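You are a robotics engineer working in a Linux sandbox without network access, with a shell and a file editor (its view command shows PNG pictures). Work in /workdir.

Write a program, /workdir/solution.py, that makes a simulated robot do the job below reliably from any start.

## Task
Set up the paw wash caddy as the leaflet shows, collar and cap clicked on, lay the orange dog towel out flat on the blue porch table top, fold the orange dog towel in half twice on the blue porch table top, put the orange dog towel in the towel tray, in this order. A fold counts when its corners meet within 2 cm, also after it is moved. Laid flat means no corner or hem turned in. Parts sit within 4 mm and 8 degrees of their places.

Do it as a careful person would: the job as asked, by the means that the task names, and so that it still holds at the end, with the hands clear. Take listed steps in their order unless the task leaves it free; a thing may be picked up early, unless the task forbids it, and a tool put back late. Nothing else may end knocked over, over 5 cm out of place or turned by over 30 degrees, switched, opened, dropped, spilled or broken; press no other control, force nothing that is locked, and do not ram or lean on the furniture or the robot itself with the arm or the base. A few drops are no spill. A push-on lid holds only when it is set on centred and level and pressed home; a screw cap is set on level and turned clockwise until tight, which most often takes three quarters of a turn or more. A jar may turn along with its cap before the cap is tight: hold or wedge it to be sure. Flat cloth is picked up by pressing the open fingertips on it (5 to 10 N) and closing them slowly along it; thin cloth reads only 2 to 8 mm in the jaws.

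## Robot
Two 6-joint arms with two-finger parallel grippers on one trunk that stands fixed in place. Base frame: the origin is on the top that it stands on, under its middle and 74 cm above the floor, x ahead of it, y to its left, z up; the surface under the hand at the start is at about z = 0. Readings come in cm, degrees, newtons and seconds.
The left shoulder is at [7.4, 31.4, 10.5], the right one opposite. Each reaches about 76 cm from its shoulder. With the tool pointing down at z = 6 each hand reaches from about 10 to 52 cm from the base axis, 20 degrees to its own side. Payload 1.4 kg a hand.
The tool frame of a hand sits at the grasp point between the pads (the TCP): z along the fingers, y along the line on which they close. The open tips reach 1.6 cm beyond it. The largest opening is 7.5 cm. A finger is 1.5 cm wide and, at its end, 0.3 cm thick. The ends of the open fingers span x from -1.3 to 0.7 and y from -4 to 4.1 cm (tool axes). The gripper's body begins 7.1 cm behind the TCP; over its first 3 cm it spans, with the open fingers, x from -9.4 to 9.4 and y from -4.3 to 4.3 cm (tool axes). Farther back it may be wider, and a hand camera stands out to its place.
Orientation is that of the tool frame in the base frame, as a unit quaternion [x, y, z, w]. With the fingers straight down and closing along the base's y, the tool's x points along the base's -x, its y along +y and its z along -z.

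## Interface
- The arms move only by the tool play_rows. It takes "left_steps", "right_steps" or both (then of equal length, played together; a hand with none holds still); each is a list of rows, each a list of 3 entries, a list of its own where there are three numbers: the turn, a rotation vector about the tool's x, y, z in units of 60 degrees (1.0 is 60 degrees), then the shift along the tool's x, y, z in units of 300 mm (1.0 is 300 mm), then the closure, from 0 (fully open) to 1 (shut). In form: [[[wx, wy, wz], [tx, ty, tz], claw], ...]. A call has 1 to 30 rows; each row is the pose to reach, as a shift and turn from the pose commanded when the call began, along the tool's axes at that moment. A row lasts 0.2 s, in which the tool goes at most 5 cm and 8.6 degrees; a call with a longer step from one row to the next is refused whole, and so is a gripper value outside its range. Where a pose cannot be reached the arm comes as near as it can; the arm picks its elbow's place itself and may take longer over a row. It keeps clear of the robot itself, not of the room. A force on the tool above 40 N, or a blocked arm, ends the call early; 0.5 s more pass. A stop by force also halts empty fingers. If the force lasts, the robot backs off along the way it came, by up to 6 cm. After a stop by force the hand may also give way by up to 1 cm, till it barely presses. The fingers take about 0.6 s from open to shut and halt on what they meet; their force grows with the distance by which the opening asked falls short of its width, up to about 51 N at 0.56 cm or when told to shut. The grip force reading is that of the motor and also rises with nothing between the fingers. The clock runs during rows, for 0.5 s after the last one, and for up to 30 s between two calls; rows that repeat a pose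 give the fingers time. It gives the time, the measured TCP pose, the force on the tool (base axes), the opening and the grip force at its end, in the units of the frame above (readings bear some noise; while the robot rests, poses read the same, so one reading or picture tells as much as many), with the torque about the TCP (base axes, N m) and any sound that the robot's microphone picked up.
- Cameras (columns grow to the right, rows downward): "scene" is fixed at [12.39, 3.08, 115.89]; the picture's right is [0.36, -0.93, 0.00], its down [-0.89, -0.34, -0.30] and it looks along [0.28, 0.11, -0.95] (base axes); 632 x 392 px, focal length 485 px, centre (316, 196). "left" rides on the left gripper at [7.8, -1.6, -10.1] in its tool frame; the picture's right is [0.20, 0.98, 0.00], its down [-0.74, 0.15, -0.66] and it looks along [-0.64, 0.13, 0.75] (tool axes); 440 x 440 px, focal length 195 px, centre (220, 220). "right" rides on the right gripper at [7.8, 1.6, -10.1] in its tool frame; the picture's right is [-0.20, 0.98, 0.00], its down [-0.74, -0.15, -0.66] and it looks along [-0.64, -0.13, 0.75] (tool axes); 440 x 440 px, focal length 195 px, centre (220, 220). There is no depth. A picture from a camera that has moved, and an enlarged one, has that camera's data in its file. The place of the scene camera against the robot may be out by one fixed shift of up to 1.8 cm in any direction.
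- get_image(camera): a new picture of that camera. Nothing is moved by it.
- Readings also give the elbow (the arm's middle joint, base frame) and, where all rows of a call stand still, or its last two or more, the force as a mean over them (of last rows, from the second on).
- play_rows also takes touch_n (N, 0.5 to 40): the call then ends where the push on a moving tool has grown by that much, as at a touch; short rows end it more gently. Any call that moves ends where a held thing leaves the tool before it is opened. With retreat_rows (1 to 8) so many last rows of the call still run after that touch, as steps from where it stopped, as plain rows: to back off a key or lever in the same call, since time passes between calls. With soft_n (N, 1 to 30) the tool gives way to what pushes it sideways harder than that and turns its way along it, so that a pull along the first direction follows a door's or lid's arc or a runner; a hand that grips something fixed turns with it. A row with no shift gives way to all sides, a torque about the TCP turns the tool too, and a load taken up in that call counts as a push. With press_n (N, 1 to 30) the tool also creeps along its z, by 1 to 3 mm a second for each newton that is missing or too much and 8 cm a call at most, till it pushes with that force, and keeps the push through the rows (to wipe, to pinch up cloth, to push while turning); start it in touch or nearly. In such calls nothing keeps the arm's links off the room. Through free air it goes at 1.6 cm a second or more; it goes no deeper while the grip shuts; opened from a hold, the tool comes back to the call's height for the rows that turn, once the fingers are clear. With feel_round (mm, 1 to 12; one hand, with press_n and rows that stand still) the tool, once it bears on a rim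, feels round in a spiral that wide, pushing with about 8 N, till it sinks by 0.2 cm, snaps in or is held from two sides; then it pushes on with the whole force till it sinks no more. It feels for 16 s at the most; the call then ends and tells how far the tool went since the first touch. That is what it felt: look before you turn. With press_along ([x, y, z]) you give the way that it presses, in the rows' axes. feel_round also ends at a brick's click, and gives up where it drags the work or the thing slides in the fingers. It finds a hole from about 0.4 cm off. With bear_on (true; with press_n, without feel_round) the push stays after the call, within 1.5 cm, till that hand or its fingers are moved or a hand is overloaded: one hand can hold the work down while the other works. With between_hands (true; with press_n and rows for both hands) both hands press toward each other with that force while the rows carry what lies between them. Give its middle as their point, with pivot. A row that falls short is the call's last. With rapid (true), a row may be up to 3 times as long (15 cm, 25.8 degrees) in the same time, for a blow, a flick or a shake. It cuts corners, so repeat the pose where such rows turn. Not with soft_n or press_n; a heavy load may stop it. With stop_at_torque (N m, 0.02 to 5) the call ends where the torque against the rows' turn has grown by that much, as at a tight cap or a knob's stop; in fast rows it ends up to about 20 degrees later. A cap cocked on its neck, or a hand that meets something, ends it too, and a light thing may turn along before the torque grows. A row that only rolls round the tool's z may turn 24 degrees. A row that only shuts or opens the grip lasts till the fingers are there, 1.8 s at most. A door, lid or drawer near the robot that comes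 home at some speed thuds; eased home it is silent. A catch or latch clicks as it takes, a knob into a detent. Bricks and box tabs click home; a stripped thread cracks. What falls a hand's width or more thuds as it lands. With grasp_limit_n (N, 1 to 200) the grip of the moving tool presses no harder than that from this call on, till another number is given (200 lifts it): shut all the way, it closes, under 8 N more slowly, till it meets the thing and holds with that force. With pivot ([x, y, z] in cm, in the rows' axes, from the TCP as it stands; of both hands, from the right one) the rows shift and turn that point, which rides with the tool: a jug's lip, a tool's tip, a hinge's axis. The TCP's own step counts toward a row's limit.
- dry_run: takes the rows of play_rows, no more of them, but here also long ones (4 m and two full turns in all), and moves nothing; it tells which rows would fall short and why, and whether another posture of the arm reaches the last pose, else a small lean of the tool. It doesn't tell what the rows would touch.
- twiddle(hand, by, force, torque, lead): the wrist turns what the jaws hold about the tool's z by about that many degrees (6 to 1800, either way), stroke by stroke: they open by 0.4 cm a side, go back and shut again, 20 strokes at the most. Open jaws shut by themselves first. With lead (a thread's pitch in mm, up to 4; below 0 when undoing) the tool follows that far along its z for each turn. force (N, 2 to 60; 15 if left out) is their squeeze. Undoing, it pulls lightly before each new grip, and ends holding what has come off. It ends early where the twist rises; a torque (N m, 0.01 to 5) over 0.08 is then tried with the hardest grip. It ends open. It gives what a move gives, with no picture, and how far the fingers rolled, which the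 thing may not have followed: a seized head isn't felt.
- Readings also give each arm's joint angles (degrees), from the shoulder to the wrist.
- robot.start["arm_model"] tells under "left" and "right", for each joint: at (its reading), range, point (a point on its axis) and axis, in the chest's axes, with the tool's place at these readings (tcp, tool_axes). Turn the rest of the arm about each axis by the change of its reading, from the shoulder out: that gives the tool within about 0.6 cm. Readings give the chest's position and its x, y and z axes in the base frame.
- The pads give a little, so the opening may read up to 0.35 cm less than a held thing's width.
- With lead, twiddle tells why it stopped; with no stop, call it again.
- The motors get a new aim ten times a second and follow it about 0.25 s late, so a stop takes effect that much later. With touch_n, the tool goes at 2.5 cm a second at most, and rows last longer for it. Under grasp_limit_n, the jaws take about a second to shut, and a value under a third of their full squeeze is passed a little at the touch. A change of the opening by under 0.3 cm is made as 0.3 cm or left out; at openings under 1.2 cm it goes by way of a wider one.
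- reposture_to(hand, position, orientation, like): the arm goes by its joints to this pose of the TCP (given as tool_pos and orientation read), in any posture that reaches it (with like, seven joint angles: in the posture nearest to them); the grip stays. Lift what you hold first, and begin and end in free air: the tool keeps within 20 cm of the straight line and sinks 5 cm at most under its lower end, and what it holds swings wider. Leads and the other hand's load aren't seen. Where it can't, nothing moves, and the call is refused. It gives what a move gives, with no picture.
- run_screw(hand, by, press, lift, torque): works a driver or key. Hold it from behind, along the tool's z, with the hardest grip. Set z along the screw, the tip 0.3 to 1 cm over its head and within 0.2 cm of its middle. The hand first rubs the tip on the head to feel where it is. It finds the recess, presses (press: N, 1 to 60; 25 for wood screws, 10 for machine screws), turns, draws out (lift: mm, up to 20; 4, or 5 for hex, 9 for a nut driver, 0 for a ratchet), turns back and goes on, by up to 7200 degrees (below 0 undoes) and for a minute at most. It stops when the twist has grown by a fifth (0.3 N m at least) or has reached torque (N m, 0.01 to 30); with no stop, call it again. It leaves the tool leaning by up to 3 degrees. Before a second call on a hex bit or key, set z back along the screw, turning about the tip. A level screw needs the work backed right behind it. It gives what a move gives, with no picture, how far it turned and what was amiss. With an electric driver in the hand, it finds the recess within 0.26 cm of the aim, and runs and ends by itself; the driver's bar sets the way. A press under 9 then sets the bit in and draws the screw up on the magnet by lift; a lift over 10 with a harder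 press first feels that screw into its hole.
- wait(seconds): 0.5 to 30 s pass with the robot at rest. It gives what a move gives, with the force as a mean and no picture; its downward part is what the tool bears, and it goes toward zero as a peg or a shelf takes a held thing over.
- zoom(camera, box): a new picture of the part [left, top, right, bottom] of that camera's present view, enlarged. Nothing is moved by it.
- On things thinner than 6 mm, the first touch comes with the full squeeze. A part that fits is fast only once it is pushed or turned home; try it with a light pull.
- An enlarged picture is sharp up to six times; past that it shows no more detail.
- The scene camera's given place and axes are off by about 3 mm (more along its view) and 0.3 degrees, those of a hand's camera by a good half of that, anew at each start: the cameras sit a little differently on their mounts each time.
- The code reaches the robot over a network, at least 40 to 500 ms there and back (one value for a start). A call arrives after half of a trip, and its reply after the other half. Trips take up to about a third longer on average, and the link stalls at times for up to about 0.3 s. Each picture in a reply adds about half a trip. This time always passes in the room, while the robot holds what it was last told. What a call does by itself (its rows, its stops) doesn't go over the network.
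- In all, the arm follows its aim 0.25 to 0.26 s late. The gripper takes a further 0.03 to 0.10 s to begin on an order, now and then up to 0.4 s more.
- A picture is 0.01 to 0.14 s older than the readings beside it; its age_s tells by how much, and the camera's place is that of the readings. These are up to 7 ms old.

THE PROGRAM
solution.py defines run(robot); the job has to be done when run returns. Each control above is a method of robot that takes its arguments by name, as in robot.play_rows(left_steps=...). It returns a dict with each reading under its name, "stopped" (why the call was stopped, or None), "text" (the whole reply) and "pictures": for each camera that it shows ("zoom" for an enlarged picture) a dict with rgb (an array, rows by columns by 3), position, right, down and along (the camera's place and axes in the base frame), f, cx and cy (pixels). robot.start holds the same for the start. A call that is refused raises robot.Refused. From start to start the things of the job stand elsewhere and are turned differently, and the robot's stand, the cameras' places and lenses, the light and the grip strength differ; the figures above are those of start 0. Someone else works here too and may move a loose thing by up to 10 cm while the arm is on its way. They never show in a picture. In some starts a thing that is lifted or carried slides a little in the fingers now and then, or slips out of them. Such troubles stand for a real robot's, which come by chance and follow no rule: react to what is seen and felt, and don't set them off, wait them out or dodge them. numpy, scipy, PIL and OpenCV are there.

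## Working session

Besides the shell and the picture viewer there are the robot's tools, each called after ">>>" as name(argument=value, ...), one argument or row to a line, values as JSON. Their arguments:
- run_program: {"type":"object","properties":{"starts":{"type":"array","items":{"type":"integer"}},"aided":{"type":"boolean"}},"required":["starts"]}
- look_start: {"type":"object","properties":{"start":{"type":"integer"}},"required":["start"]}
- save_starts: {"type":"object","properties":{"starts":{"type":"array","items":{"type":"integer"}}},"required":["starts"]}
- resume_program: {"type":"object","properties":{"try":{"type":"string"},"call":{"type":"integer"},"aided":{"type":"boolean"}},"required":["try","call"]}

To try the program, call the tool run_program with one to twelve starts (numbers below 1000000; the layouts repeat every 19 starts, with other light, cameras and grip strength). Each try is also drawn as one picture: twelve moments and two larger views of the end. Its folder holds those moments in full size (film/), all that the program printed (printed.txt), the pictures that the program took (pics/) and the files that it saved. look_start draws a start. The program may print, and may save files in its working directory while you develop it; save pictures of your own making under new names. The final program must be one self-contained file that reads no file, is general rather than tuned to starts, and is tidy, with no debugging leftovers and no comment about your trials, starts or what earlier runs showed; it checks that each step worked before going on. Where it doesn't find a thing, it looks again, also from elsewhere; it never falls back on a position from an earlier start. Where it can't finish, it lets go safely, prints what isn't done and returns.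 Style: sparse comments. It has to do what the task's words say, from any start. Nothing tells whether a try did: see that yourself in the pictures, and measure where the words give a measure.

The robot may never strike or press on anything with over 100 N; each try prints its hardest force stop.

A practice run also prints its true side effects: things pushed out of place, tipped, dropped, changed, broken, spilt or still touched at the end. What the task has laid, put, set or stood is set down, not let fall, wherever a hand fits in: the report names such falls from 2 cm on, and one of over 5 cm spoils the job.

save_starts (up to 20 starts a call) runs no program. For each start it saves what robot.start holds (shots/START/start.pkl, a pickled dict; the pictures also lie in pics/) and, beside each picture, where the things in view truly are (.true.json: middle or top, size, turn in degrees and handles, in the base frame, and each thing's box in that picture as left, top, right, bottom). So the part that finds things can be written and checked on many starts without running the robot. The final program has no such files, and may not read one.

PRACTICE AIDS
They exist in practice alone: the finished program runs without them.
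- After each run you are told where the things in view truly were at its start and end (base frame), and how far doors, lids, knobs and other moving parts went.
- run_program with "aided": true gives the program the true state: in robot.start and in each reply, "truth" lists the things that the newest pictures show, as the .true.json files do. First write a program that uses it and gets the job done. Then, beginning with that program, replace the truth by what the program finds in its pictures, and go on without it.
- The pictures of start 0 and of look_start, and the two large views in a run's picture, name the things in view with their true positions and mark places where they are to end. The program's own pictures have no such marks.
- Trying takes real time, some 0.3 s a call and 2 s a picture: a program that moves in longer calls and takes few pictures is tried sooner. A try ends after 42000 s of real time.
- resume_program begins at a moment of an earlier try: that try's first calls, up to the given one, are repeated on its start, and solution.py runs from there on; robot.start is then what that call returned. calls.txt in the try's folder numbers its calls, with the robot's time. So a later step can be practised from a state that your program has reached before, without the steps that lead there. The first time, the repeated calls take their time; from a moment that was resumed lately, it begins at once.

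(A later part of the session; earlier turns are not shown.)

```bash
cd /workdir; cat src/r_fold.py src/s_run.py
```

```text
# How far from the hem and from the side the cloth is pinned, the slant to the hem, the opening, the hand's tilt,
# the push, and the least that the cloth reads in the jaws.
Scoop = collections.namedtuple('Scoop', 'depth inset slant span tilt force least')
SCOOPS = {1: Scoop(2.65, 3.4, 0, 3.9, 8, 11, 0.2), 2: Scoop(3.0, 4.5, 0, 4.2, 8, 6, 0.33), 4: Scoop(4.6, 0, 33, 5.8, 13, 10, 0.66)}
# The free fingertip's way, as distance beyond the hem and added tilt: it rises as it meets the hem, which then climbs it.
STROKES = {1: [(0.75, 1), (0.3, 1), (-0.05, -6), (-0.05, -14), (-0.4, -22), (-0.75, -24), (-1.1, -22), (-9, -16), (-9, -8)],
           2: [(0.7, 2), (0.15, 4), (-0.4, 6), (-0.9, 8), (-1.4, 10), (-1.95, 12), (-2.5, 14), (-9, 16), (-9, 16)],
           4: [(0.7, 2), (0.15, 3), (-0.25, -4), (-0.6, -11), (-1.0, -16), (-1.5, -16), (-2.1, -10), (-2.7, -3), (-9, 2), (-9, 4)]}
# The second fold shifts the layers against each other; the first one allows for half of that.
SHIFT, SKEW = (0.7, 0.8), (1.4, 1.0)
HAUL, DOWN = (6, 11.5), [(11.5, 11.8), (7, 8.8), (4, 5.8), (2, 3.8), (0, 1.1)]
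BACK, END_Y, TRAY_TILT, TRAIL = 30, 2, 24, 28
TAUT, STUB = 0.2, 1.5
OVER = (1.3, 1.05)
# The second fold's way, as distance from the far end and height: up over the strip, then down.
RISE, FALL = [(33, 7.9), (26, 14.4), (18, 17.4), (12, 14.9)], [(7, 11.2), (3, 7.2), (1, 4.4)]
INTO_TRAY = [(18, 22), (16, 19), (10.5, 15.5), (5, 10), (1.5, 5.5), (0, 2.6)]
# By the number of layers: how far a hem may lie within the outline, and how far beyond the corner aimed at.
LEDGE, BEYOND = {2: 3.5, 4: 7.0}, {2: 3.0, 4: 3.5}
TRAY_AREA = grid((20, 56), (-48, -24), 6, 2.0)


class Folder(Spreader):
    """Folds the flat towel, near hem onto far hem and left end onto right end, and puts it away."""

    def sight_corner(self, arm, guess, a, b, layers, slack=2.5):
        """The corner whose hems run along about a and b, as a camera has it, or None."""
        size = vec(-8 - slack, 8 + slack)
        sheet = Sheet(guess[0] + size, guess[1] + size)
        sheet.red = ((sheet.X - guess) @ a > 0) & ((sheet.X - guess) @ b > 0)
        e = self.cloth_view(arm, guess + 2 * (a + b), 4 + slack)
        rim = sheet.add(e, layers).rim[sheet.sure]
        rim = rim[np.linalg.norm(rim - guess, axis=1) < slack]
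        seen = sheet.corner(rim[np.argmin(rim @ (a + b))], a, b) if len(rim) else None
        dbg('corner', arm and arm.side, guess[:2], None if seen is None else (seen - guess)[:2], 'tip', arm and self.tip(arm))  #DBG
        dbg_corner(e.view, sheet, seen, 0.3 * layers, arm)  #DBG
        return seen

    def refine(self, arm, guess, *how):
        seen = self.sight_corner(arm, guess, *how)
        return guess if seen is None else seen

    def take_hem(self, corners, inward, along, layers):
        """Scoops up a hem beside its corners. Gives how the hands are turned, and each hold as its distances from the hems."""
        depth, inset, slant, span, tilt, force, least = SCOOPS[layers]
        ways = {arm: inward * np.cos(np.radians(slant)) + along[arm] * np.sin(np.radians(slant)) for arm in corners}
        turns = {}
        for arm, c in corners.items():
            options = self.stances(arm, c + inset * along[arm] + (depth - span / 2) * ways[arm], -ways[arm], tilt, 0 if slant else 20)
            if not options:
                raise Failed(f'the {arm.side} hand cannot reach the hem')
            turns[arm] = options[0][1]

        def grasps():
            return {arm: (c + depth * ways[arm] + inset * along[arm], turns[arm], -ways[arm]) for arm, c in corners.items()}

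        self.hover(grasps(), span, 2.5 if layers == 1 else 7)
        for arm, c in corners.items():
            for camera in (arm, None):
                corners[arm] = self.sight_corner(camera, c, inward, along[arm], layers)
                if corners[arm] is not None:
                    break
            else:
                raise Failed('the corner of the towel is not where it was')
        self.poise(grasps(), span, 1.5 + layers * LAYER)
        pressed = {arm: p - corners[arm] for arm, p in self.pin(grasps(), span, force, 0.3 * layers).items()}
        dbg('holds', *[np.array([inward, along[arm]]) @ p for arm, p in pressed.items()])  #DBG
        strokes = {arm: np.array([(span, 0)] + [(np.clip(p @ ways[arm] + d, 0, span), more) for d, more in STROKES[layers]])
                   for arm, p in pressed.items()}
        self.sweep(grasps(), strokes, 0.3 * layers, least)
        self.snap('shut', corners)  #DBG
        dbg_state(self, 'shut', False)  #DBG
        return turns, {arm: (p @ inward, p @ along[arm]) for arm, p in pressed.items()}

    def drop_hem(self, arms, way, layers):
        """Lets a held hem fall that way; the fingers leave the cloth before the hand moves aside."""
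        span, turns = min(OPEN, SCOOPS[layers].span + 0.6), {arm: arm.pose()[:3, :3] for arm in arms}
        self.snap('down', arms)  #DBG
        dbg_state(self, 'down', False)  #DBG
        self.play({arm: [arm.aim] * 2 for arm in arms}, {arm: 1 - (0.8 + 0.4 * layers) / OPEN for arm in arms})
        dbg('release tilt', *[np.degrees(np.arcsin(-R[:, 2] @ way)) for R in turns.values()])  #DBG
        if min(-R[:, 2] @ way for R in turns.values()) > 0.55:
            self.lead_through({arm: [self.tip(arm) + d * way + z * UP for d, z in ((1.5, 0.3), (span, 1.0))] for arm in arms}, turns, 1.0)
        else:
            self.glide({arm: [self.leaning(arm, self.tip(arm) + d * way + z * UP, turns[arm]) for d, z in ((0.3, 0.7), (span / 2, 1.5))]
                        for arm in arms}, 0.8, span * vec(0.5, 0.7, 0.85, 1))
        self.lead_through({arm: [self.tip(arm) + z * UP for z in (3, 8)] for arm in arms}, turns, 2.0)

    def place_tips(self, goals, turns, speed=1.0):
        """Brings the tips to these points and makes up for what they fall short."""
        aims = dict(goals)
        for attempt in range(2):
            self.lead_through({arm: [p] for arm, p in aims.items()}, turns, speed)
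            off = {arm: goals[arm] - self.tip(arm) for arm in goals}
            dbg('placed', *off.values())  #DBG
            if max(np.linalg.norm(d[:2]) for d in off.values()) < 0.3:
                break
            aims = {arm: aims[arm] + 0.6 * np.clip(off[arm], -1, 1) for arm in goals}

    @staticmethod
    def axes(C):
        """The ways from the near side to the far one, and from the right end to the left one."""
        v = unit(C[0] + C[1] - C[2] - C[3])
        return np.cross(v, UP), v

    def fold_across(self, C):
        """Lifts the near hem till the far one has slid within easy reach, and lays it on that. Gives the corners aimed at."""
        left, right = self.arms
        u, v = self.axes(C)
        along = {arm: -arm.out * v for arm in self.arms}
        turns, holds = self.take_hem({left: C[0], right: C[3]}, u, along, 1)
        half = (np.linalg.norm(C[0] - C[3]) - holds[left][1] - holds[right][1]) / 2 + TAUT
        middle = (self.tip(left) + self.tip(right)) / 2 * [1, 1, 0]
        anchor = self.home - HAUL[0] * ALONG
        self.lead_through({arm: [c + arm.out * half * v for c in (middle + 3 * UP, anchor + HAUL[1] * UP)] for arm in self.arms}, turns, 2.0)
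        far = {arm: anchor + 19 * u + arm.out * LONG / 2 * v for arm in self.arms}

        def look(slack):
            for arm in self.arms:
                far[arm] = self.refine(arm, far[arm], -u, along[arm], 1, slack)

        def route(steps):
            return {arm: [far[arm] + (SKEW[arm is right] - STUB - d) * u + holds[arm][1] * along[arm]
                          + (h + SKEW[arm is right] * d / 24) * UP - SHIFT[arm is right] * (1 - d / 24) * v for d, h in steps]
                    for arm in self.arms}

        look(6.0)
        self.lead_through(route(DOWN[:2]), turns, 1.5)
        look(2.5)
        turns = {arm: about(v, SCOOPS[1].tilt + 10) @ turns[arm] for arm in self.arms}
        self.lead_through(route(DOWN[2:-1]), turns, 1.5)
        look(1.5)
        self.snap('mid', self.arms)  #DBG
        self.place_tips({arm: p[0] for arm, p in route(DOWN[-1:]).items()}, turns)
        self.drop_hem(self.arms, u, 1)
        return far[left], far[right]

    def fold_along(self, C):
        """Draws the strip to the left till the left hand reaches its right end, and lays the left end on that.
        Gives the corner aimed at."""
        arm = self.left
        u, v = self.axes(C)
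        turns, holds = self.take_hem({arm: C[1]}, -v, {arm: -u}, 2)
        a, b = holds[arm]
        start, slide = self.tip(arm) * [1, 1, 0], max(2.5, END_Y - C[2, 1])
        inward = min(0.0, self.outline('caddy')[:, 0].min() - 4.5 - C[1, 0]) * ALONG
        self.lead_through({arm: [start + 2 * v + 2 * UP, start + slide * v + inward + 3 * UP]}, turns, 2.0)
        guess = C[2] + slide * v
        end = self.sight_corner(None, guess, v, -u, 2, 6)
        if end is None:
            self.look_down_on(self.right, guess)
            end = self.sight_corner(self.right, guess, v, -u, 2, 6)
            self.park([self.right], TOWEL_AREA)
        if end is None:
            raise Failed('the end of the towel is not where it was')
        dbg_state(self, 'drag', False)  #DBG
        line = (self.tip(arm) - end + b * u) * [1, 1, 0]
        dbg('a', a, 'a_eff', LONG - np.linalg.norm(line), 'b', b, arm.opening)  #DBG
        turns = {arm: about(UP, heading(line) - heading(v)) @ turns[arm]}
        u, v = np.cross(unit(line), UP), unit(line)

        def route(steps):
            return {arm: [end + (a + d - OVER[1]) * v - (b + OVER[0]) * u + h * UP for d, h in steps]}

        self.lead_through(route(RISE), turns, 2.0)
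        end = self.refine(arm, end, v, -u, 2)
        turns = {arm: about(u, SCOOPS[2].tilt + BACK) @ turns[arm]}
        self.lead_through(route(RISE[-1:] + FALL[:2]), turns, 1.5)
        end = self.refine(arm, end, v, -u, 2, 1.5)
        self.lead_through(route(FALL[2:]), turns, 1.5)
        self.place_tips({arm: route([(0, 1.9)])[arm][0]}, turns)
        self.drop_hem([arm], -v, 2)
        return [end]

    def stow(self, C):
        """Takes the folded towel by its four corners, turns it a quarter and lays it down into the tray."""
        arm = self.right
        if self.moved('tray'):
            self.fence_tray()
        u, v = self.axes(C)
        turns, holds = self.take_hem({arm: C[2]}, v, {arm: -u}, 4)
        (a, b), p, R = holds[arm], self.tip(arm) * [1, 1, 0], turns[arm]
        tray = self.place('tray')
        swing = wrap(heading(tray[:3, 0] * np.sign(tray[0, 0])) - heading(v))
        S, trail, way = about(UP, swing), about(UP, TRAIL) @ v, about(UP, SCOOPS[4].slant) @ v
        goal = tray[:3, 3] * [1, 1, 0] + S @ ((a - LONG / 4) * v + (SHORT / 4 - b) * u)
        here, there = p + 8 * trail + 25 * UP, goal + INTO_TRAY[0][0] * S @ trail + 25 * UP
        self.lead_through({arm: [p + 5 * UP, p + 2 * trail + 13 * UP, here]}, turns, 1.5)
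        dbg_state(self, 'hang', False); dbg('opening', arm.opening)  #DBG
        self.carry({arm: [self.leaning(arm, here + t * (there - here), about(UP, t * swing) @ R) for t in (0.25, 0.5, 0.75, 1)]}, 2.0)
        self.lead_through({arm: [goal + d * S @ trail + h * UP for d, h in INTO_TRAY]},
                          {arm: S @ about(square_to(way), TRAY_TILT) @ R}, 1.2)
        dbg('opening', arm.opening)  #DBG
        self.drop_hem([arm], -S @ way, 4)

    def is_stowed(self):
        sheet = self.see_towel(4, TRAY_AREA)
        inside = np.abs(apply(inv(self.place('tray')), sheet.rim)[:, :2]) < Tray.half
        dbg('stowed?', inside.all(1).mean(), sheet.area, sheet.box()[:, :2].round(1).tolist())  #DBG
        return inside.all(1).mean() > 0.9 and sheet.area < 1.3 * LONG * SHORT / 4

    def is_true(self, sheet, aims, layers, leeway):
        """Tells if a fold came out true: no hem lies far within the outline, and none far beyond the corners aimed at."""
        if not sheet.is_folded(LONG * 2 / layers, SHORT / 2):
            return False
        beyond = max(np.linalg.norm(sheet.corners() - p, axis=1).min() for p in aims)
        dbg('true?', layers, *[min(sheet.corners() - p, key=np.linalg.norm)[:2] for p in aims], 'beyond', round(beyond, 2), 'ledge', round(sheet.ledge(), 2))  #DBG
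        return beyond < BEYOND[layers] + leeway and sheet.ledge() < LEDGE[layers] + leeway

    def step(self, move, sheet, layers):
        """Makes a move on the folded towel, again if that was missed and the towel still lies as it did."""
        ledge = sheet.ledge()
        for attempt in range(4):
            try:
                return move(sheet.corners())
            except Failed as why:
                print('Folding the towel goes on after this:', why)
                dbg('FAILED', why)  #DBG
            sheet = self.see_towel(layers)
            dbg_state(self, 'again')  #DBG
            if not sheet.is_folded(LONG * 2 / layers, SHORT / 2) or sheet.ledge() > max(ledge + 0.3, LEDGE[layers]):
                break
        raise Failed('the fold has come undone')

    def fold_and_stow(self, sheet, leeway):
        aims = self.fold_across(sheet.corners())
        sheet = self.see_towel(2)
        dbg_state(self, 'half'); dbg_keep(self, 'half')  #DBG
        if not self.is_true(sheet, aims, 2, leeway):
            raise Failed('the corners of the first fold do not meet')
        self.done.append(STEPS[2])
        aims = self.step(self.fold_along, sheet, 2)
        sheet = self.see_towel(4)
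        dbg_state(self, 'quarter'); dbg_keep(self, 'quarter'); dbg_stack(self, 'quarter')  #DBG
        if not self.is_true(sheet, aims, 4, leeway):
            raise Failed('the corners of the second fold do not meet')
        self.done.append(STEPS[3])
        self.step(self.stow, sheet, 4)
        stowed = self.is_stowed()
        dbg_state(self, 'tray'); dbg_stack(self, 'tray')  #DBG
        if not stowed:
            raise Failed('the towel does not lie folded in the tray')
        self.done.append(STEPS[4])

    def put_towel_away(self):
        """Takes the towel through its steps; where one has not worked, it is laid flat again."""
        self.choose_place()
        for attempt in range(10):
            del self.done[1:]
            sheet = self.spread()
            self.done.append(STEPS[1])
            dbg_state(self, 'flat'); dbg_keep(self, 'flat')  #DBG
            try:
                return self.fold_and_stow(sheet, 0.15 * max(0, attempt - 3))
            except Failed as why:
                print('Folding the towel begins again after this:', why)
                dbg('FAILED', why)  #DBG
        raise Failed('the towel did not stay folded')
STEPS = ['setting up the caddy', 'laying the towel flat', 'the first fold', 'the second fold', 'putting the towel in the tray']


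def give_up(worker):
    """Sets down whatever the hands still hold and lifts them clear."""
    try:
        if worker.holds():
            worker.set_down()
        worker.hold(None, None)
        worker.free_hands()
    except Failed as why:
        print('The hands could not be cleared:', why)


def run(robot):
    worker = Folder(robot)
    try:
        worker.ready_left()
        worker.assemble()
        worker.done.append(STEPS[0])
        worker.ready_right()
        dbg_keep(worker, 'both')  #DBG
        worker.put_towel_away()
        print('Done:', ', '.join(worker.done))
    except Exception as why:
        print('Stopped:', why)
        import traceback; dbg('STOPPED', traceback.format_exc())  #DBG
        print('Not done:', ', '.join(step for step in STEPS if step not in worker.done))
        give_up(worker)
```

```bash
cd /workdir; cat src/p_cloth.py src/q_spread.py
```

```text
SPAN = 4.0
TOWEL_AREA = grid((20, 56), (-26, 22), 6, 2.0)


def middle_of(grasp, z, opening):
    """The middle between the fingertips. grasp: (point, turn, way); one tip is over that point, the other lies that way."""
    p, R, way = grasp
    jaw = R[:, 1] * np.sign(R[:, 1] @ way) * opening
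    return vec(p[0], p[1], max(z, -jaw[2])) + jaw / 2


class Draper(Fitter):
    """Moves that handle cloth."""
    dice = np.random.default_rng(0)

    def tip(self, arm):
        T = arm.pose()
        return T[:3, 3] - tip_pose(np.zeros(3), T[:3, :3])[:3, 3]

    def leaning(self, arm, p, R, near=None):
        """The pose with the tips at p that leans out from the turn R no more than its reach needs."""
        axis = np.cross(toward(arm.bearing(p)), UP)
        for lean in range(0, 100, 2):
            T = tip_pose(p, about(axis, lean) @ R)
            if arm.ik(T, near, margin=6) is not None:
                return T
        raise Failed(f'the {arm.side} hand cannot reach {np.round(p)}')

    def stances(self, arm, p, across, tilt, slack=20):
        """Turns of the hand for a pinch at p whose jaws close along `across`, best first: (rating, R)."""
        out = []
        for off in range(-slack, slack + 1, 10):
            for yaw in heading(across) + off + vec(90, -90):
                for pitch in (0, 8, -8, 16, -16, 24, 32, 38) if abs(wrap(yaw - arm.bearing(p))) < 115 else ():
                    R = about(np.cross(UP, toward(heading(across) + off)), tilt) @ hand_pose(p, yaw, pitch)[:3, :3]
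                    q = arm.ik(tip_pose(p * [1, 1, 0], R), margin=8)
                    high = None if q is None else arm.ik(tip_pose(vec(p[0], p[1], 4), R), q, margin=4)
                    if high is not None:
                        room = self.clear(arm, [q], 4.0, ['towel'])
                        out.append((min(room, 1.5) - 3 * max(0, 0.5 - room) - 0.02 * abs(off) - 0.008 * abs(pitch)
                                    - 0.002 * abs(q[5]), R))
        return sorted(out, key=lambda o: -o[0])

    @staticmethod
    def finger_pose(grasp, z, opening):
        return tip_pose(middle_of(grasp, z, opening), grasp[1])

    def hover(self, grasps, span, z):
        for arm, (p, R, way) in grasps.items():
            self.travel(arm, arm.ik(self.leaning(arm, vec(p[0], p[1], 9) + way * span / 2, R)), 1 - span / OPEN)
        self.poise(grasps, span, z)

    def poise(self, grasps, span, z):
        self.lead_through({arm: [middle_of(grasp, z, span)] for arm, grasp in grasps.items()},
                          {arm: grasp[1] for arm, grasp in grasps.items()}, 2.0)

    def pin(self, grasps, span, force, top):
        """Presses one fingertip of each hand on the cloth. Gives the points pressed."""
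        self.glide({arm: [self.finger_pose(grasp, top - 0.1, span)] for arm, grasp in grasps.items()}, 0.7)
        push = {arm: arm.strain(arm.q, self.tip(arm), -force * UP) for arm in grasps}
        self.play({arm: [arm.aim + t * push[arm] for t in (0.3, 0.6, 1)] for arm in grasps})
        return {arm: self.tip(arm) - R[:, 1] * np.sign(R[:, 1] @ way) * span / 2 for arm, (_, R, way) in grasps.items()}

    def sweep(self, grasps, strokes, top, least):
        """Sweeps the free fingertips up to the pressing ones. strokes: rows of opening and of tilt added to the hand's."""
        rows, done = {}, 1
        for arm, (p, R, way) in grasps.items():
            for share in (1, 0.85, 0.7, 0.5, 0):
                q = [arm.ik(self.finger_pose((p, about(square_to(way), share * tilt) @ R, way), top, max(width, 0.5)), arm.q, -3)
                     for width, tilt in strokes[arm]]
                if all(x is not None for x in q):
                    break
            else:
                raise Failed(f'the {arm.side} hand cannot reach the towel')
            dbg('share', share)  #DBG
            rows[arm] = [arm.aim + x - q[0] for x in q + 2 * q[-1:]]
        for lead_in in (0, 3, 3):
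            todo = {arm: [*np.linspace(arm.aim, rows[arm][done], lead_in + 2)[1:-1], *rows[arm][done:]] for arm in grasps}
            widths = {arm: np.r_[[strokes[arm][done, 0]] * lead_in, strokes[arm][done:, 0]] for arm in grasps}
            if 'left the tool' not in (self.play(todo, {arm: 1 - widths[arm] / OPEN for arm in grasps})['stopped'] or ''):
                break
            done = max(1, min(np.sum(strokes[arm][:, 0] > arm.opening) for arm in grasps))
        dbg('shut', *[np.r_[self.tip(a) - grasps[a][0], a.opening, _STATE['reply'][a.side + '_gripper_force']] for a in grasps])  #DBG
        self.play({arm: [arm.q + t * (arm.aim - arm.q) for t in (0.5, 0, 0)] for arm in grasps}, {arm: 1 for arm in grasps})
        dbg('grip', *[a.opening for a in grasps])  #DBG
        if min(arm.opening for arm in grasps) < least:
            self.let_go({arm: grasp[2] for arm, grasp in grasps.items()}, max(s[0, 0] for s in strokes.values()))
            raise Failed('the fingers missed the towel')

    def pinch(self, grasps):
        """Picks up a pleat of flat cloth."""
        pressed = self.pin(grasps, SPAN, 8.0, 0.3)
        dbg('pressed', *[np.r_[pressed[a] - grasps[a][0], a.force[2]] for a in grasps])  #DBG
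        self.sweep(grasps, {arm: np.linspace((SPAN, 0), (0, 8), 9) for arm in grasps}, 0.3, 0.22)

    def snap(self, name, arms):  #DBG
        for arm in arms:  #DBG
            dbg_img(name + '_' + arm.side, self.look(arm, self.tip(arm), 4.5).rgb)  #DBG

    @staticmethod
    def has_cloth(arm):
        return arm.claw > 0.95 and arm.opening > 0.1

    def carry(self, routes, speed=2.5):
        """Moves the hands through their lists of poses, also on after a layer has slid out of a pinch."""
        first = next(iter(routes))
        holding = [arm for arm in routes if self.has_cloth(arm)]
        for attempt in range(3):
            P = np.array([T[:3, 3] for T in [first.pose()] + routes[first]])
            stopped = self.glide(routes, speed)['stopped']
            if not all(self.has_cloth(arm) for arm in holding):
                raise Failed('the towel slipped out of the fingers')
            if not stopped:
                return
            if 'left the tool' not in stopped:
                break
            far = np.linalg.norm(P - first.pose()[:3, 3], axis=1)
            leg = np.argmin(far[:-1] + far[1:] - np.linalg.norm(np.diff(P, axis=0), axis=1))
            routes = {arm: poses[leg:] for arm, poses in routes.items()}
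        raise Failed(f'a hand was stopped: {stopped}')

    def glide(self, routes, speed, openings=None):
        """Moves the hands together through their lists of poses. openings: of the jaws, row by row."""
        for arm in routes:
            if not arm.synced:
                self.sync(arm)
        paths, last = {arm: [] for arm in routes}, {arm: arm.q for arm in routes}
        for goals in zip(*routes.values()):
            legs = {arm: (arm.pose(last[arm]), T) for arm, T in zip(routes, goals)}
            n = int(max(max(far / speed, angle / 5) for far, angle in (gap(*leg) for leg in legs.values()))) + 1
            for arm, leg in legs.items():
                for t in np.arange(1, n + 1) / n:
                    last[arm] = self.line(arm, [blend(*leg, t)], 99, last[arm])[-1]
                    paths[arm].append(last[arm])
        aims = {arm: [arm.aim] + self.lead(arm, path) for arm, path in paths.items()}
        rows = {arm: [] for arm in routes}
        for k in range(1, len(aims[arm])):
            n = int(max(max(far / 4.8, angle / 8) for far, angle in
                        (gap(arm.chain(q[k - 1])[0], arm.chain(q[k])[0]) for arm, q in aims.items()))) + 1
            for arm, q in aims.items():
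                rows[arm] += [q[k - 1] + (q[k] - q[k - 1]) * t / n for t in range(1, n + 1)]
        if openings is None:
            return self.play(rows)
        return self.play({arm: r + r[-1:] * (len(openings) - len(r)) for arm, r in rows.items()},
                         {arm: 1 - openings / OPEN for arm in rows})

    def lead_through(self, routes, turns, speed=2.5):
        """routes: {arm: points for the tips}; turns: {arm: how the hand is turned, if it can be}."""
        self.carry({arm: [self.leaning(arm, p, turns[arm]) for p in points] for arm, points in routes.items()}, speed)

    def let_go(self, ways, span=SPAN):
        """Opens each hand by moving only the finger that lies its way from the other, and lifts it."""
        aside = {arm: [self.leaning(arm, self.tip(arm) + way * span / 2, arm.pose()[:3, :3])] for arm, way in ways.items()}
        self.glide(aside, span / 7.9, span * vec(0, 0.3, 0.55, 0.8, 1))
        self.lead_through({arm: [self.tip(arm) + z * UP for z in (3, 9)] for arm in ways},
                          {arm: arm.pose()[:3, :3] for arm in ways}, 2.0)

    def withdraw(self, arm):
        """Opens a hand where it is and lifts it."""
        if not arm.synced:
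            self.sync(arm)
        if arm.opening < SPAN - 1:
            self.grip(arm, SPAN)
        if self.tip(arm)[2] < 7:
            self.follow(arm, [self.upward(arm, arm.q, arm.pose()[2, 3] + z) for z in (3, 6, 9)], 2.0)

    def free_hands(self):
        """Lays down what the hands still hold, well within the table, and lifts them."""
        holding = [arm for arm in self.arms if self.has_cloth(arm)]
        for arm in self.arms:
            if arm not in holding:
                self.withdraw(arm)
                if holding:
                    self.park([arm], TOWEL_AREA)
        if not holding:
            return
        x = self.home[0] + (22 if np.mean([self.tip(arm)[0] for arm in holding]) < self.home[0] + 15 else 7)
        paths = {}
        for arm in holding:
            if not arm.synced:
                self.sync(arm)
            goal = vec(x, arm.out * np.clip(arm.out * self.tip(arm)[1], 13 if holding[1:] else 9, 14), 0)
            R = hand_pose(goal, arm.bearing(goal), 15)[:3, :3]
            paths[arm] = self.split(arm, [arm.ik(self.leaning(arm, goal + z * UP, R)) for z in (8, 1.5)], 2.0)
        self.play(paths)
        for arm in holding:
            self.withdraw(arm)

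    def cloth_view(self, arm=None, at=None, pad=0.0):
        """Evidence in which whatever may hide the towel counts as unknown."""
        e = self.evidence(arm, at, pad)
        for name in self.marks if arm is None else ():
            top = self.outline(name)
            cv2.fillConvexPoly(e.free, cv2.convexHull(e.view.project(np.vstack([top, top * [1, 1, 0]])).astype(np.int32)), 0)
        e.free = np.maximum(e.free, cv2.dilate(e.maps['red'], np.ones((3, 3))) > 0.9)
        e.free[[0, -1]], e.free[:, [0, -1]] = 0, 0
        for name in self.filled:
            e.explain(PARTS[name], self.places[name])
        return e

    def look_down_on(self, arm, p):
        over = p + 15 * UP - 3 * toward(arm.bearing(p))
        self.travel(arm, arm.ik(self.leaning(arm, over, hand_pose(p, arm.bearing(p), 0)[:3, :3])))

    def see_towel(self, layers=1, area=TOWEL_AREA):
        """The towel's outline, from the scene camera and, where that can't see it, from the hands."""
        self.free_hands()
        self.park(self.arms, area)
        e = self.cloth_view(None, area, 3)
        sheet = Sheet((10, 66), (-56, 56)).add(e, layers)
        if not sheet.sure.all() or sheet.area < 100:
            sheet.add(self.cloth_view(), layers)
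        for arm in self.arms:
            doubt = sheet.rim[~sheet.sure & (arm.out * sheet.rim[:, 1] > 0)]
            if len(doubt) > 10 or sheet.area < 100:
                self.look_down_on(arm, doubt.mean(0) if sheet.area > 100 else vec(34, 22 * arm.out, 0))
                sheet.add(self.cloth_view(arm), layers)
                self.park([arm], area)
        dbg_sheet(self, sheet, e)  #DBG
        if sheet.area < 100:
            raise Failed('the towel was not found')
        return sheet
ALONG, ACROSS = vec(1, 0, 0), vec(0, 1, 0)
HANG = 30.0
THICK = 0.58
TILT = -1.5


class Spreader(Draper):
    """Lays the towel out flat: again and again it is lifted by two corners, pulled taut and laid down."""

    def choose_place(self):
        """The middle of the flat towel's near hem: by the table's edge, between the caddy and the tray."""
        self.park(self.arms, TOWEL_AREA)
        X = grid((8, 34), (-20, 20), 0.25).reshape(161, -1, 3)
        t = sample(tints(self.look().rgb), self.cameras['scene'].at(self.survey.scene()).project(X)) - self.tables['scene']
        on_top = np.median(t[..., 1] - t[..., 0], 0) > -0.2
        self.edge = X[0, np.argmax(ndimage.minimum_filter1d(on_top, 9, origin=-4)), 0]
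        between = (self.outline('caddy')[:, 1].min() + self.outline('tray')[:, 1].max()) / 2
        self.home = vec(np.clip(self.edge + 2.5, 20.5, 26), between, 0)
        dbg('edge', self.edge, self.home)  #DBG
        self.posts['towel'] = (37, 0, 32, 5.5)

    def lay_route(self, outward, margin, half):
        """Where the middle between the hands passes: first where the towel is pulled taut, then down to the top."""
        if outward:
            start = vec(max(24, self.home[0] + 1.5), self.home[1], 0)
            return [start + x * ALONG + z * UP for x, z in ((8, HANG - 1), (0, 27), (1, 21), (12, 11), (22, 3), (27.5, 0.9))]
        start = self.home + 31 * ALONG
        end = self.home + margin * ALONG + max(0.0, half + 4 - LONG / 2) * ACROSS
        return [start + t * (end - start) + z * UP for t, z in ((0, HANG), (0.03, 22), (0.45, 11), (0.8, 3), (1, 0.9))]

    def apart(self, poses):
        """The least distance between the two arms with the hands at these poses."""
        postures = {arm: arm.ik(T, margin=0) for arm, T in poses.items()}
        (a, r), (b, s) = (join(self.hand(arm, q, SPAN), arm.links(q)) for arm, q in postures.items())
        return (np.linalg.norm(a[:, None] - b, axis=2) - r[:, None] - s).min()

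    def can_lay(self, arm, R, outward):
        """Tells if the hand, turned by R, gets along the route and keeps clear of things at its end."""
        route = [c + arm.out * 18.5 * ACROSS for c in self.lay_route(outward, 3, 18.5)]
        if any(abs(wrap(heading(-R[:, 0]) - arm.bearing(p))) > 100 for p in route):
            return False
        try:
            path = [arm.ik(self.leaning(arm, p, R)) for p in route[:2] + route[-2:]]
        except Failed:
            return False
        return self.clear(arm, path, 2.0, ['towel']) > 0.3

    def hanging(self, stops, turns):
        """Poses for both hands. stops: (middle, half the distance of the hands, how far their line is still to turn)."""
        return {arm: [self.leaning(arm, c + arm.out * h * toward(90 - a), about(UP, -a) @ turns[arm]) for c, h, a in stops]
                for arm in self.arms}

    def lift_route(self, tips, outward):
        """The stops from these two points of the towel up to where it is pulled taut."""
        middle, line = tips.mean(0), tips[0] - tips[1]
        half, swing = np.hypot(*line[:2]) / 2, 90 - heading(line)
        top = self.lay_route(outward, 0, half)[0]
        away = max(0.0, 27 - tips[:, 0].min()) * ALONG
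        lifted = middle + away + (HANG - 6) * UP
        return ([(c, half, swing) for c in (middle + 4 * UP, middle + 0.7 * away + 14 * UP, lifted)]
                + [(lifted + t * (top - lifted), half, (1 - t) * swing) for t in (0.33, 0.67, 1)])

    def plan_lift(self, sheet, ends, whim):
        """Pinches at these two corners from which the towel can be laid, or None."""
        ends = sorted(ends, key=lambda p: -p[1])
        far, v = np.linalg.norm(ends[0] - ends[1]), unit(ends[0] - ends[1])
        outward = (sheet.middle - ends[0]) @ square_to(v) > 4 and far < LONG + 2
        grasps, turns = {}, {}
        for arm, tip in zip(self.arms, ends):
            options = []
            for off in sorted((0, 20, -20, 45, -45, 70, -70), key=lambda a: abs(a) + 100 * whim * self.dice.normal()):
                way = toward(heading(arm.out * v) + off)
                p = sheet.pinch_spot(tip, way, SPAN, self.edge + 2)
                for rating, R in [] if p is None else self.stances(arm, p + SPAN / 2 * way, way, TILT, 0)[:4]:
                    level = hand_pose(p, heading(-R[:, 0]) + 90 - heading(v), 0)[:3, :3]
                    if self.can_lay(arm, level, outward):
                        options.append((rating - 0.012 * abs(off) - 0.3 * np.linalg.norm(p + SPAN / 2 * way - tip), (p, R, way), level))
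                        break
                if options and max(o[0] for o in options) > 0.2 - 2 * whim:
                    break
            if not options or max(o[0] for o in options) < -2.5:
                return None
            _, grasps[arm], turns[arm] = max(options, key=lambda o: o[0])
        stops = self.lift_route(np.array([p for p, _, _ in grasps.values()]), outward)
        try:
            poses = self.hanging(stops + [(self.lay_route(outward, 5, 0)[-1], stops[0][1] + 1, 0)], turns)
        except Failed:
            return None
        if min(self.apart(dict(zip(poses, pair))) for pair in zip(*poses.values())) < 4.5:
            return None
        return grasps, turns, outward

    def hang_and_lay(self, grasps, turns, outward, margin):
        """Gives how thick the cloth was in each hand."""
        left, right = self.arms
        self.hover(grasps, SPAN, 2.5)
        self.pinch(grasps)
        thickness = {arm: arm.opening for arm in self.arms}
        stops = self.lift_route(np.array([self.tip(left), self.tip(right)]), outward)
        top, half, swing = stops[-1][0], stops[0][1], stops[0][2]
        self.carry(self.hanging(stops, turns), 3.5)
        while half < 22:
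            asked = half + 1.8
            self.carry(self.hanging([(top, asked, 0)], turns), 1.0)
            half = (self.tip(left) - self.tip(right))[1] / 2
            dbg('stretch', round(asked, 1), round(half, 1), left.force[1], right.force[1], left.opening, right.opening)  #DBG
            if half < asked - 0.8:
                break
        half = min(half - 0.5, 19) if outward else half - 0.5
        self.carry(self.hanging([(c, half, 0) for c in self.lay_route(outward, margin, half)[1:]], turns), 2.8)
        self.let_go({arm: about(UP, swing) @ grasps[arm][2] for arm in self.arms})
        return thickness

    def lies_ready(self, sheet):
        if not sheet.is_flat():
            return False
        near = sheet.corners()[[0, 3]] - self.home - np.outer([1, -1], LONG / 2 * ACROSS)
        return -2 < near[:, 0].min() and near[:, 0].max() < 10 and np.ptp(near[:, 0]) < 4 and np.abs(near[:, 1]).max() < 2.8

    def fetch(self, sheet):
        """Lifts the towel by one corner and draws it out where both hands reach it."""
        options = []
        for (tip, _, _), arm, way in itertools.product(sheet.tips(), self.arms, map(toward, range(0, 360, 45))):
            p = sheet.pinch_spot(tip, way, SPAN, self.edge + 2)
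            for rating, R in [] if p is None else self.stances(arm, p + SPAN / 2 * way, way, TILT, 0)[:1]:
                options.append((rating + 0.05 * np.linalg.norm(p - sheet.middle) - 0.3 * np.linalg.norm(p - tip), arm, (p, R, way)))
        if not options:
            raise Failed('the towel is out of reach')
        _, arm, grasp = max(options, key=lambda o: o[0])
        self.hover({arm: grasp}, SPAN, 2.5)
        self.pinch({arm: grasp})
        top = self.home + 26 * ALONG - 4 * arm.out * ACROSS + HANG * UP
        away = max(0.0, 27 - grasp[0][0]) * ALONG
        self.lead_through({arm: [grasp[0] + t * away + z * UP for t, z in ((0, 4), (0.7, 14), (1, HANG - 6))]}, {arm: grasp[1]}, 3.0)
        self.lead_through({arm: [top]}, {arm: hand_pose(top, arm.bearing(top), 0)[:3, :3]}, 3.0)
        self.free_hands()

    def next_lift(self, sheet, shunned, whim):
        """Lifts the towel by the best two corners in reach. shunned: spots that did no good, each with its weight."""
        def blame(p):
            return sum(weight for spot, weight in shunned if np.linalg.norm(spot - p) < 5)

        pairs = [(rating + whim * self.dice.normal() - blame(p) - blame(q), sorted((p, q), key=lambda c: -c[1]))
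                 for rating, p, q in sheet.pairs()]
        for rating, ends in sorted(pairs, key=lambda o: -o[0])[:10]:
            plan = self.plan_lift(sheet, ends, min(0.5, max(map(blame, ends))))
            dbg('pair', round(rating, 1), *ends, np.linalg.norm(ends[0] - ends[1]), plan and ('outward' if plan[2] else 'toward'))  #DBG
            if plan:
                owed = [blame(p) for p in ends]
                shunned += [(p, 0.3) for p in ends]
                thickness = self.hang_and_lay(*plan, 3 if rating > 6.5 else 5)
                shunned[:] = [(self.tip(arm) * [1, 1, 0] + arm.out * ACROSS, 0.7 * old + (0.9 if thickness[arm] > THICK else 0.25))
                              for arm, old in zip(self.arms, owed)]
                return
        shunned.clear()
        self.fetch(sheet)

    def spread(self):
        shunned = []
        for attempt in range(30):
            try:
                sheet = self.see_towel()
                if self.lies_ready(sheet):
                    return sheet
                dbg_keep(self, 'spread')  #DBG
                self.next_lift(sheet, shunned, np.clip(0.12 * (attempt - 4), 0, 0.8))
            except Failed as why:
                print('Spreading the towel goes on after this:', why)
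                dbg('FAILED', why)  #DBG
        raise Failed('the towel does not lie flat')
```

```bash
cd /workdir; cat src/dbg.py src/g_towel.py; cat tools/build.py
```

```text
import pickle, os, json, time as _time
_LOG = open('log.txt', 'w')
_STATE = {'n': 0, 'truth': {}, 't0': _time.time(), 'time': 0}
np.set_printoptions(suppress=True, linewidth=200, precision=2)


def dbg(*a):
    print(f"[{_STATE['n']} t={_STATE['time']:.0f} r={_time.time()-_STATE['t0']:.0f}]", *a, file=_LOG, flush=True)


def dbg_call(body, name, args, reply):
    _STATE['n'] += 1
    _STATE['time'] = reply.get('time', _STATE['time'])
    for t in reply.get('truth', []) or []:
        _STATE['truth'][t['name']] = t
    _STATE['reply'] = reply
    if 'left_moment' in reply:
        _STATE.setdefault('trace', []).append((_STATE['n'], name, [(a.aim.copy(), a.q.copy(), a.force.copy(), np.array(reply[a.side + '_moment']), a.opening) for a in body.arms]))
    known = ('stopped', 'text', 'time', 'truth', 'pictures', 'taken', 'chest position', 'chest axes')
    known += ('stops so far',)
    extra = {k: v for k, v in reply.items() if k not in known and not k.startswith(('left_', 'right_')) and 'joints allow' not in k and 'times; it has' not in k}
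    if reply.get('stopped') or extra:
        dbg('   reply', name, reply.get('stopped'), extra)


def truth(name):
    for k, t in _STATE['truth'].items():
        if name in k:
            return t


def dbg_img(name, img):
    cv2.imwrite(f"d{_STATE['n']:04d}_{name}.jpg", np.ascontiguousarray(img[..., ::-1]), [cv2.IMWRITE_JPEG_QUALITY, 88])


def dbg_save(name, obj):
    pickle.dump(obj, open(f"d{_STATE['n']:04d}_{name}.pkl", 'wb'))


def _register():
    import sys, types
    m = types.ModuleType('<run_path>')
    m.__dict__.update({k: v for k, v in globals().items() if isinstance(v, type)})
    sys.modules['<run_path>'] = m


def dbg_keep(w, name):
    _register()
    robot, w.robot = w.robot, None
    pickle.dump((w, _STATE['n'], _STATE['truth']), open(f"ck_{name}_{_STATE['n']}.pkl", 'wb'))
    w.robot = robot


def dbg_resume(robot, path, cls=None):
    _register()
    w, _STATE['n'], _STATE['truth'] = pickle.load(open('/workdir/runs/' + path, 'rb'))
    w.robot = robot
    if hasattr(w.survey, 'caddies'):
        w.survey.places = w.survey.__dict__.pop('caddies')
        w.marks, w.index = {'caddy': Caddy(w.filled), 'tray': Tray()}, {'caddy': len(w.survey.places) - 1}
    if cls:
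        w.__class__ = cls
    return w


def dbg_part(name, view, items):
    im = np.ascontiguousarray(view.rgb).copy()
    for part, T in items:
        P = (part.edges if hasattr(part, 'edges') else part.outline)(apply(inv(T), view.eye))[0]
        for u in view.project(apply(T, P)):
            cv2.circle(im, (int(round(u[0] * 4)), int(round(u[1] * 4))), 3, (255, 255, 0), -1, cv2.LINE_AA, 2)
    dbg_img(name, im)


def tilt(T):
    return np.degrees(turn_of(T[:3, :3]))[:2] if abs(T[2, 2]) < 0 else np.degrees(np.arcsin(T[:2, 2]))


def dbg_off(w, name, T):
    t, c = truth({'balm': 'balm stick'}.get(name, name)), truth('caddy')
    if t is None or c is None:
        return None
    return apply(inv(w.caddy), apply(T, PARTS[name].height / 2 * UP)) - (np.array(t['centre']) - np.array(c['centre']) * [1, 1, 0])


def dbg_towel(w, name='', box=None):
    v = w.look(None, box if box is not None else grid((18, 60), (-26, 22), 6, 2.0), 0)
    dbg_img('towel_' + name, v.rgb)
    t = truth('dog towel')
    if t:
        c = np.array(t['own_corners'])
        dbg('towel', name, c.tolist(), 'open', t['lies_open'], 'top', t['top_z'], 'sides', np.linalg.norm(c - np.roll(c, 1, 0), axis=1))
    return v


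def dbg_corners():
    return np.array(truth('dog towel')['own_corners']) * [1, 1, 0] + [.35, .4, 0]


AREA = np.array([(x, y, 2.0) for x in range(22, 59, 6) for y in range(-26, 23, 6)])


def dbg_sheet(w, s, e):
    X = s.X[::2, ::2][int(26/.3):int(90/.3), int(3/.3):int(50/.3)]
    im = np.ascontiguousarray(sample(e.view.rgb, e.view.project(X + 0.3 * UP)))
    px = lambda p: tuple(((p - X[0, 0])[:2] / .3).round().astype(int).tolist())
    for p, k in zip(s.rim[::3], s.sure[::3]):
        if not k:
            cv2.circle(im, px(p), 1, (0, 0, 255), -1)
    for p, a, pl in s.tips():
        cv2.circle(im, px(p), 3, (0, 255, 0), 1)
    dbg_img('sheet', im.transpose(1, 0, 2)[::-1, ::-1])
    t = truth('dog towel')
    if t:
        dbg('towel', np.array(t['own_corners']).tolist(), 'open', t['lies_open'], 'top', t['top_z'])


def dbg_auto(robot, cls):
    import glob
    best = []
    for f in glob.glob('/workdir/runs/*/ck_*.pkl'):
        n = f[:-4].split('_')[-1]
        try:
            times = dict(l.split()[:2] for l in open(os.path.dirname(f) + '/calls.txt') if l[0].isdigit())
            best.append((round(abs(float(times[n]) - robot.start['time']), 1), -os.path.getmtime(f), f))
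        except Exception:
            pass
    d, _, f = min(best)
    w = dbg_resume(robot, f[len('/workdir/runs/'):], cls)
    _STATE['from'] = os.path.basename(f).split('_')[1]
    dbg('resumed', f[len('/workdir/runs/'):], d)
    return w


def dbg_state(w, name, pic=True):
    if pic:
        dbg_img('towel_' + name, w.look(None, grid((20, 54), (-46, 38), 6, 2.0) if name.startswith('tray') else grid((20, 46), (-24, 36), 6, 2.0), 0).rgb)
    t = truth('dog towel')
    if t:
        c = np.array(t['own_corners'])
        dbg('TOWEL', name, c.tolist(), 'top', t['top_z'])
        if name[:4] in ('half', 'quar', 'tray'):
            d = c[:, :2]
            dbg('   A-B', d[0] - d[1], 'D-C', d[3] - d[2], *(('B-C', d[1] - d[2], 'A-D', d[0] - d[3], 'max', np.linalg.norm(d[:, None] - d, axis=2).max().round(2)) if name[:4] != 'half' else ()))


def dbg_corner(view, sheet, seen, z, arm):
    im = np.ascontiguousarray(view.rgb).copy()
    for u in view.project(sheet.rim[sheet.sure][::2] + z * UP):
        cv2.circle(im, (int(u[0]), int(u[1])), 1, (255, 255, 0), -1)
    if seen is not None:
        u = view.project(seen + z * UP)
        cv2.circle(im, (int(u[0]), int(u[1])), 6, (0, 255, 0), 1)
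    dbg_img('corner_' + (arm.side if arm else 'scene'), im)


def dbg_stack(w, name):
    if truth('dog towel'):
        c, arm = dbg_corners().mean(0), w.right
        try:
            w.look_down_on(arm, c)
            v = w.look(arm, c + UP, 6)
            dbg_img('stack_' + name, v.rgb)
            dbg_save('stack_' + name, (v.rgb, v.T, v.f, v.c, np.array(truth('dog towel')['own_corners'])))
        except Failed as why:
            dbg('no stack view', why)
LONG, SHORT, LAYER = 41.4, 27.3, 0.6


def square_to(v):
    """The level direction a quarter turn to the left of v."""
    return np.cross(UP, v)


class Sheet:
    """The towel's outline from above, pieced together from views."""
    CELL = 0.15

    def __init__(self, xs, ys):
        self.X = np.stack(np.meshgrid(np.arange(*xs, self.CELL), np.arange(*ys, self.CELL), 0.0), -1)[:, :, 0]
        self.known = np.zeros(self.X.shape[:2], bool)
        self.red = self.known.copy()
        self.steps = np.zeros(self.known.shape, np.float32)

    def add(self, e, layers=1):
        """Fills in what this view shows of the cells that are still unknown."""
        uv = np.array([e.view.project(self.X + z * UP) for z in (0.1, LAYER * layers - 0.1)])
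        new = (sample(e.free, uv).min(0) > 0.99) & ((self.X - e.view.eye) @ e.view.T[:3, 2] > 2) & ~self.known
        self.red[new] = (sample(e.maps['red'], uv).min(0) > 0.5)[new]
        shade = np.log(sample(np.float32(e.view.rgb), uv[1]) + 6).mean(2)
        self.steps[new] = ndimage.gaussian_gradient_magnitude(shade, 2)[new] / self.CELL
        self.known |= new
        mask = cv2.morphologyEx(self.red.astype(np.uint8), cv2.MORPH_CLOSE, np.ones((5, 5)))
        contours = cv2.findContours(mask, cv2.RETR_EXTERNAL, cv2.CHAIN_APPROX_NONE)[0]
        rim = max(contours, key=cv2.contourArea, default=np.zeros((1, 1, 2), np.int32))
        mask = cv2.drawContours(0 * mask, [rim], -1, 1, -1)
        self.area = mask.sum() * self.CELL ** 2
        self.middle = self.X[mask > 0].mean(0)
        self.depth = cv2.distanceTransform(mask, cv2.DIST_L2, 5) * self.CELL
        cells = rim[::-1, 0, 1], rim[::-1, 0, 0]
        self.rim = self.X[cells]
        self.sure = ndimage.binary_erosion(self.known, iterations=3)[cells]
        return self

    def at(self, cells, P):
        return sample(cells, (P - self.X[0, 0])[..., :2] / self.CELL)

    def depth_at(self, P):
        return self.at(self.depth, P)

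    def roughness(self, tip):
        """How strongly the edges of other layers show near a corner."""
        P = tip + grid((-5, 5), (-5, 5), 0.25)
        return np.percentile(np.r_[0, self.at(self.steps, P)[self.depth_at(P) > 0.9]], 95)

    def along_rim(self, ahead):
        s = np.r_[0, np.cumsum(np.linalg.norm(self.rim - np.roll(self.rim, -1, 0), axis=1))]
        return np.stack([np.interp(s[:-1] + ahead, s[:-1], c, period=s[-1] + 1e-6) for c in self.rim.T], 1)

    def tips(self):
        """The outline's outward corners: (point, angle, whether its sides are in plain view)."""
        a, b = (unit(self.along_rim(s) - self.rim) for s in (3.0, -3.0))
        angle = np.degrees(np.arctan2(np.cross(a, b)[:, 2], (a * b).sum(1))) % 360
        sharpest = angle == ndimage.minimum_filter1d(angle, 35, mode='wrap')
        plain = ndimage.minimum_filter1d(self.sure, 15, mode='wrap')
        found = []
        for k in np.flatnonzero(sharpest & (angle < 140)):
            if all(np.linalg.norm(self.rim[k] - p) > 2 for p, _, _ in found):
                found.append((self.rim[k], angle[k], plain[k]))
        return found

    def hem(self, start, way, near, far, slack):
        """Fits a straight piece of the outline near the line from `start` along `way`: a point and a direction."""
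        P = self.rim[self.sure] - start
        s, off = P @ way, P @ square_to(way)
        tangent = unit(self.along_rim(0.6) - self.along_rim(-0.6))[self.sure]
        on = (s > near) & (s < far) & (np.abs(off) < slack) & (np.abs(tangent @ way) > 0.85)
        if on.sum() * self.CELL < 1.0:
            return None
        s, off = s[on], off[on]
        line = vec(np.median(off), 0)
        for spread in (0.5, 0.25, 0.15):
            w = 1 / (1 + ((off - line[0] - line[1] * s) / spread) ** 2)
            A = np.c_[np.ones(len(s)), s]
            line = np.linalg.solve(A.T @ (A * w[:, None]) + np.diag([0, 8.0]), A.T @ (w * off))
        return start + line[0] * square_to(way), unit(way + line[1] * square_to(way))

    def corner(self, guess, a, b, slack=1.8, reach=6.0):
        """Where the two hems meet that run from about `guess` along a and b, or None."""
        for slack in (slack, 0.7):
            hems = [self.hem(guess, way, 0.6, reach, slack) for way in (a, b)]
            if hems[0] is None or hems[1] is None:
                return None
            (p, a), (q, b) = hems
            guess = p + a * np.cross(q - p, b)[2] / np.cross(a, b)[2]
        return guess

    def box(self):
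        """The least rectangle round the outline: its corners (near left, far left, far right, near right)."""
        P = cv2.boxPoints(cv2.minAreaRect(self.rim[:, :2].astype(np.float32)))
        P = np.c_[P, np.zeros(4)][np.argsort(-np.arctan2(*(P - P.mean(0)).T[::-1]))]
        ahead = [unit(P[(k + 1) % 4] - P[k])[0] for k in range(4)]
        return np.roll(P, -np.argmax(ahead), 0)

    def corners(self):
        """The box's corners, each set where its own two hems meet, or None if one of them is missing."""
        P = self.box()
        C = [self.corner(P[k], unit(P[k - 1] - P[k]), unit(P[k - 3] - P[k]), 2.5) for k in range(4)]
        return None if any(c is None for c in C) else np.array(C)

    def is_flat(self):
        """Tells if the outline is that of the whole towel, with no corner or hem turned in."""
        C = self.corners()
        if C is None:
            return False
        lengths = np.sort(np.linalg.norm(C - np.roll(C, 1, 0), axis=1)) - [SHORT, SHORT, LONG, LONG]
        blunt = np.linalg.norm(self.rim - C[:, None], axis=2).min(1).max()
        dent = np.max(np.min([(self.rim - C[k]) @ square_to(unit(C[k - 1] - C[k])) for k in range(4)], 0))
        dbg('flat?', C[:, :2].round(1).tolist(), lengths, round(blunt, 2), round(dent, 2), round(self.area / LONG / SHORT, 3))  #DBG
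        return lengths.min() > -1.7 and lengths.max() < 2 and blunt < 0.8 and dent < 1.5 and self.area > 0.96 * LONG * SHORT

    def ledge(self):
        """How far within the outline the hems of upper layers lie."""
        return np.sort(np.r_[np.zeros(30), self.depth[self.steps > 0.35]])[-30]

    def is_folded(self, long, short):
        """Tells if the outline is a rectangle of about this size, its long sides from left to right."""
        C = self.corners()
        if C is None:
            return False
        more = np.linalg.norm(C - np.roll(C, 1, 0), axis=1) - [long, short, long, short]
        dbg('folded?', C[:, :2].round(1).tolist(), more, round(self.area / long / short, 3), 'ledge', round(self.ledge(), 1))  #DBG
        return more.min() > -2.5 and (more < [2.2, 1.6, 2.2, 1.6]).all() and self.area > 0.88 * long * short

    def pairs(self):
        """Pairs of corners to lift the towel by, rated: far apart is good, the ends of a long hem are best."""
        tips = [(p, np.interp(angle, [20, 40, 70, 80, 102, 112, 135], [0.4, 0.7, 0.8, 1, 1, 0.6, 0.1]) * (1 if plain else 0.6)
                 * np.interp(self.roughness(p), [0.2, 0.6], [1, 0.7])) for p, angle, plain in self.tips()]
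        edges = np.float32((self.depth < 1.5) | ndimage.maximum_filter(self.steps > 0.35, 17))
        out = []
        for (p, a), (q, b) in itertools.combinations(tips, 2):
            far = np.linalg.norm(p - q)
            edge = self.at(edges, p + np.linspace(0.1, 0.9, 20)[:, None] * (q - p)).mean()
            hem = np.interp(far - LONG, [-10, -1.2, 0.8, 3], [0, 1, 1, 0]) * a * b * np.interp(edge, [0.5, 0.95], [0.15, 1])
            if far > 14:
                out.append((far / 10 + (a + b) / 2 + 3 * hem, p, q))
        return out

    def pinch_spot(self, tip, way, span, edge):
        """The point nearest to a corner for one fingertip such that the other, `span` along `way`, is on cloth too."""
        P = tip + grid((-8, 8), (-8, 8), 0.25)
        P = P[(self.depth_at(P + span * way) > 0.9) & (self.depth_at(P) > 1.5) & (self.depth_at(P + span / 2 * way) > 1.3)
              & (P[:, 0] + min(0, span * way[0]) > edge)]
        return P[np.linalg.norm(P + span / 2 * way - tip, axis=1).argmin()] if len(P) else None
import sys,glob,os
os.chdir('/workdir')
final='final' in sys.argv
extra=[a for a in sys.argv[1:] if a.endswith('.py')]
files=sorted(glob.glob('src/[a-z]_*.py'))
if not final: files.insert(1,'src/dbg.py')
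out=[]
for f in files+extra:
    t=open(f).read().strip('\n')
    if final: t='\n'.join(l for l in t.split('\n') if '#DBG' not in l)
    out.append(t)
src='\n\n\n'.join(out)+'\n'
compile(src,'solution.py','exec')
open('solution.py' if 'lib' not in sys.argv else 'tools/sol.py','w').write(src.replace("open('log.txt', 'w')","sys.stdout").replace('import pickle, os','import sys, pickle, os') if 'lib' in sys.argv else src)
print(len(src.split('\n')),'lines')
import ast,collections
_c=collections.Counter()
for _n in ast.parse(open('/workdir/solution.py').read()).body:
    if isinstance(_n,ast.Assign): _c.update(x.id for x in ast.walk(_n.targets[0]) if isinstance(x,ast.Name))
    elif hasattr(_n,'name'): _c[_n.name]+=1
if [k for k,v in _c.items() if v>1 and k!='run']: print('!!! DUPLICATE NAMES',[k for k,v in _c.items() if v>1])
```

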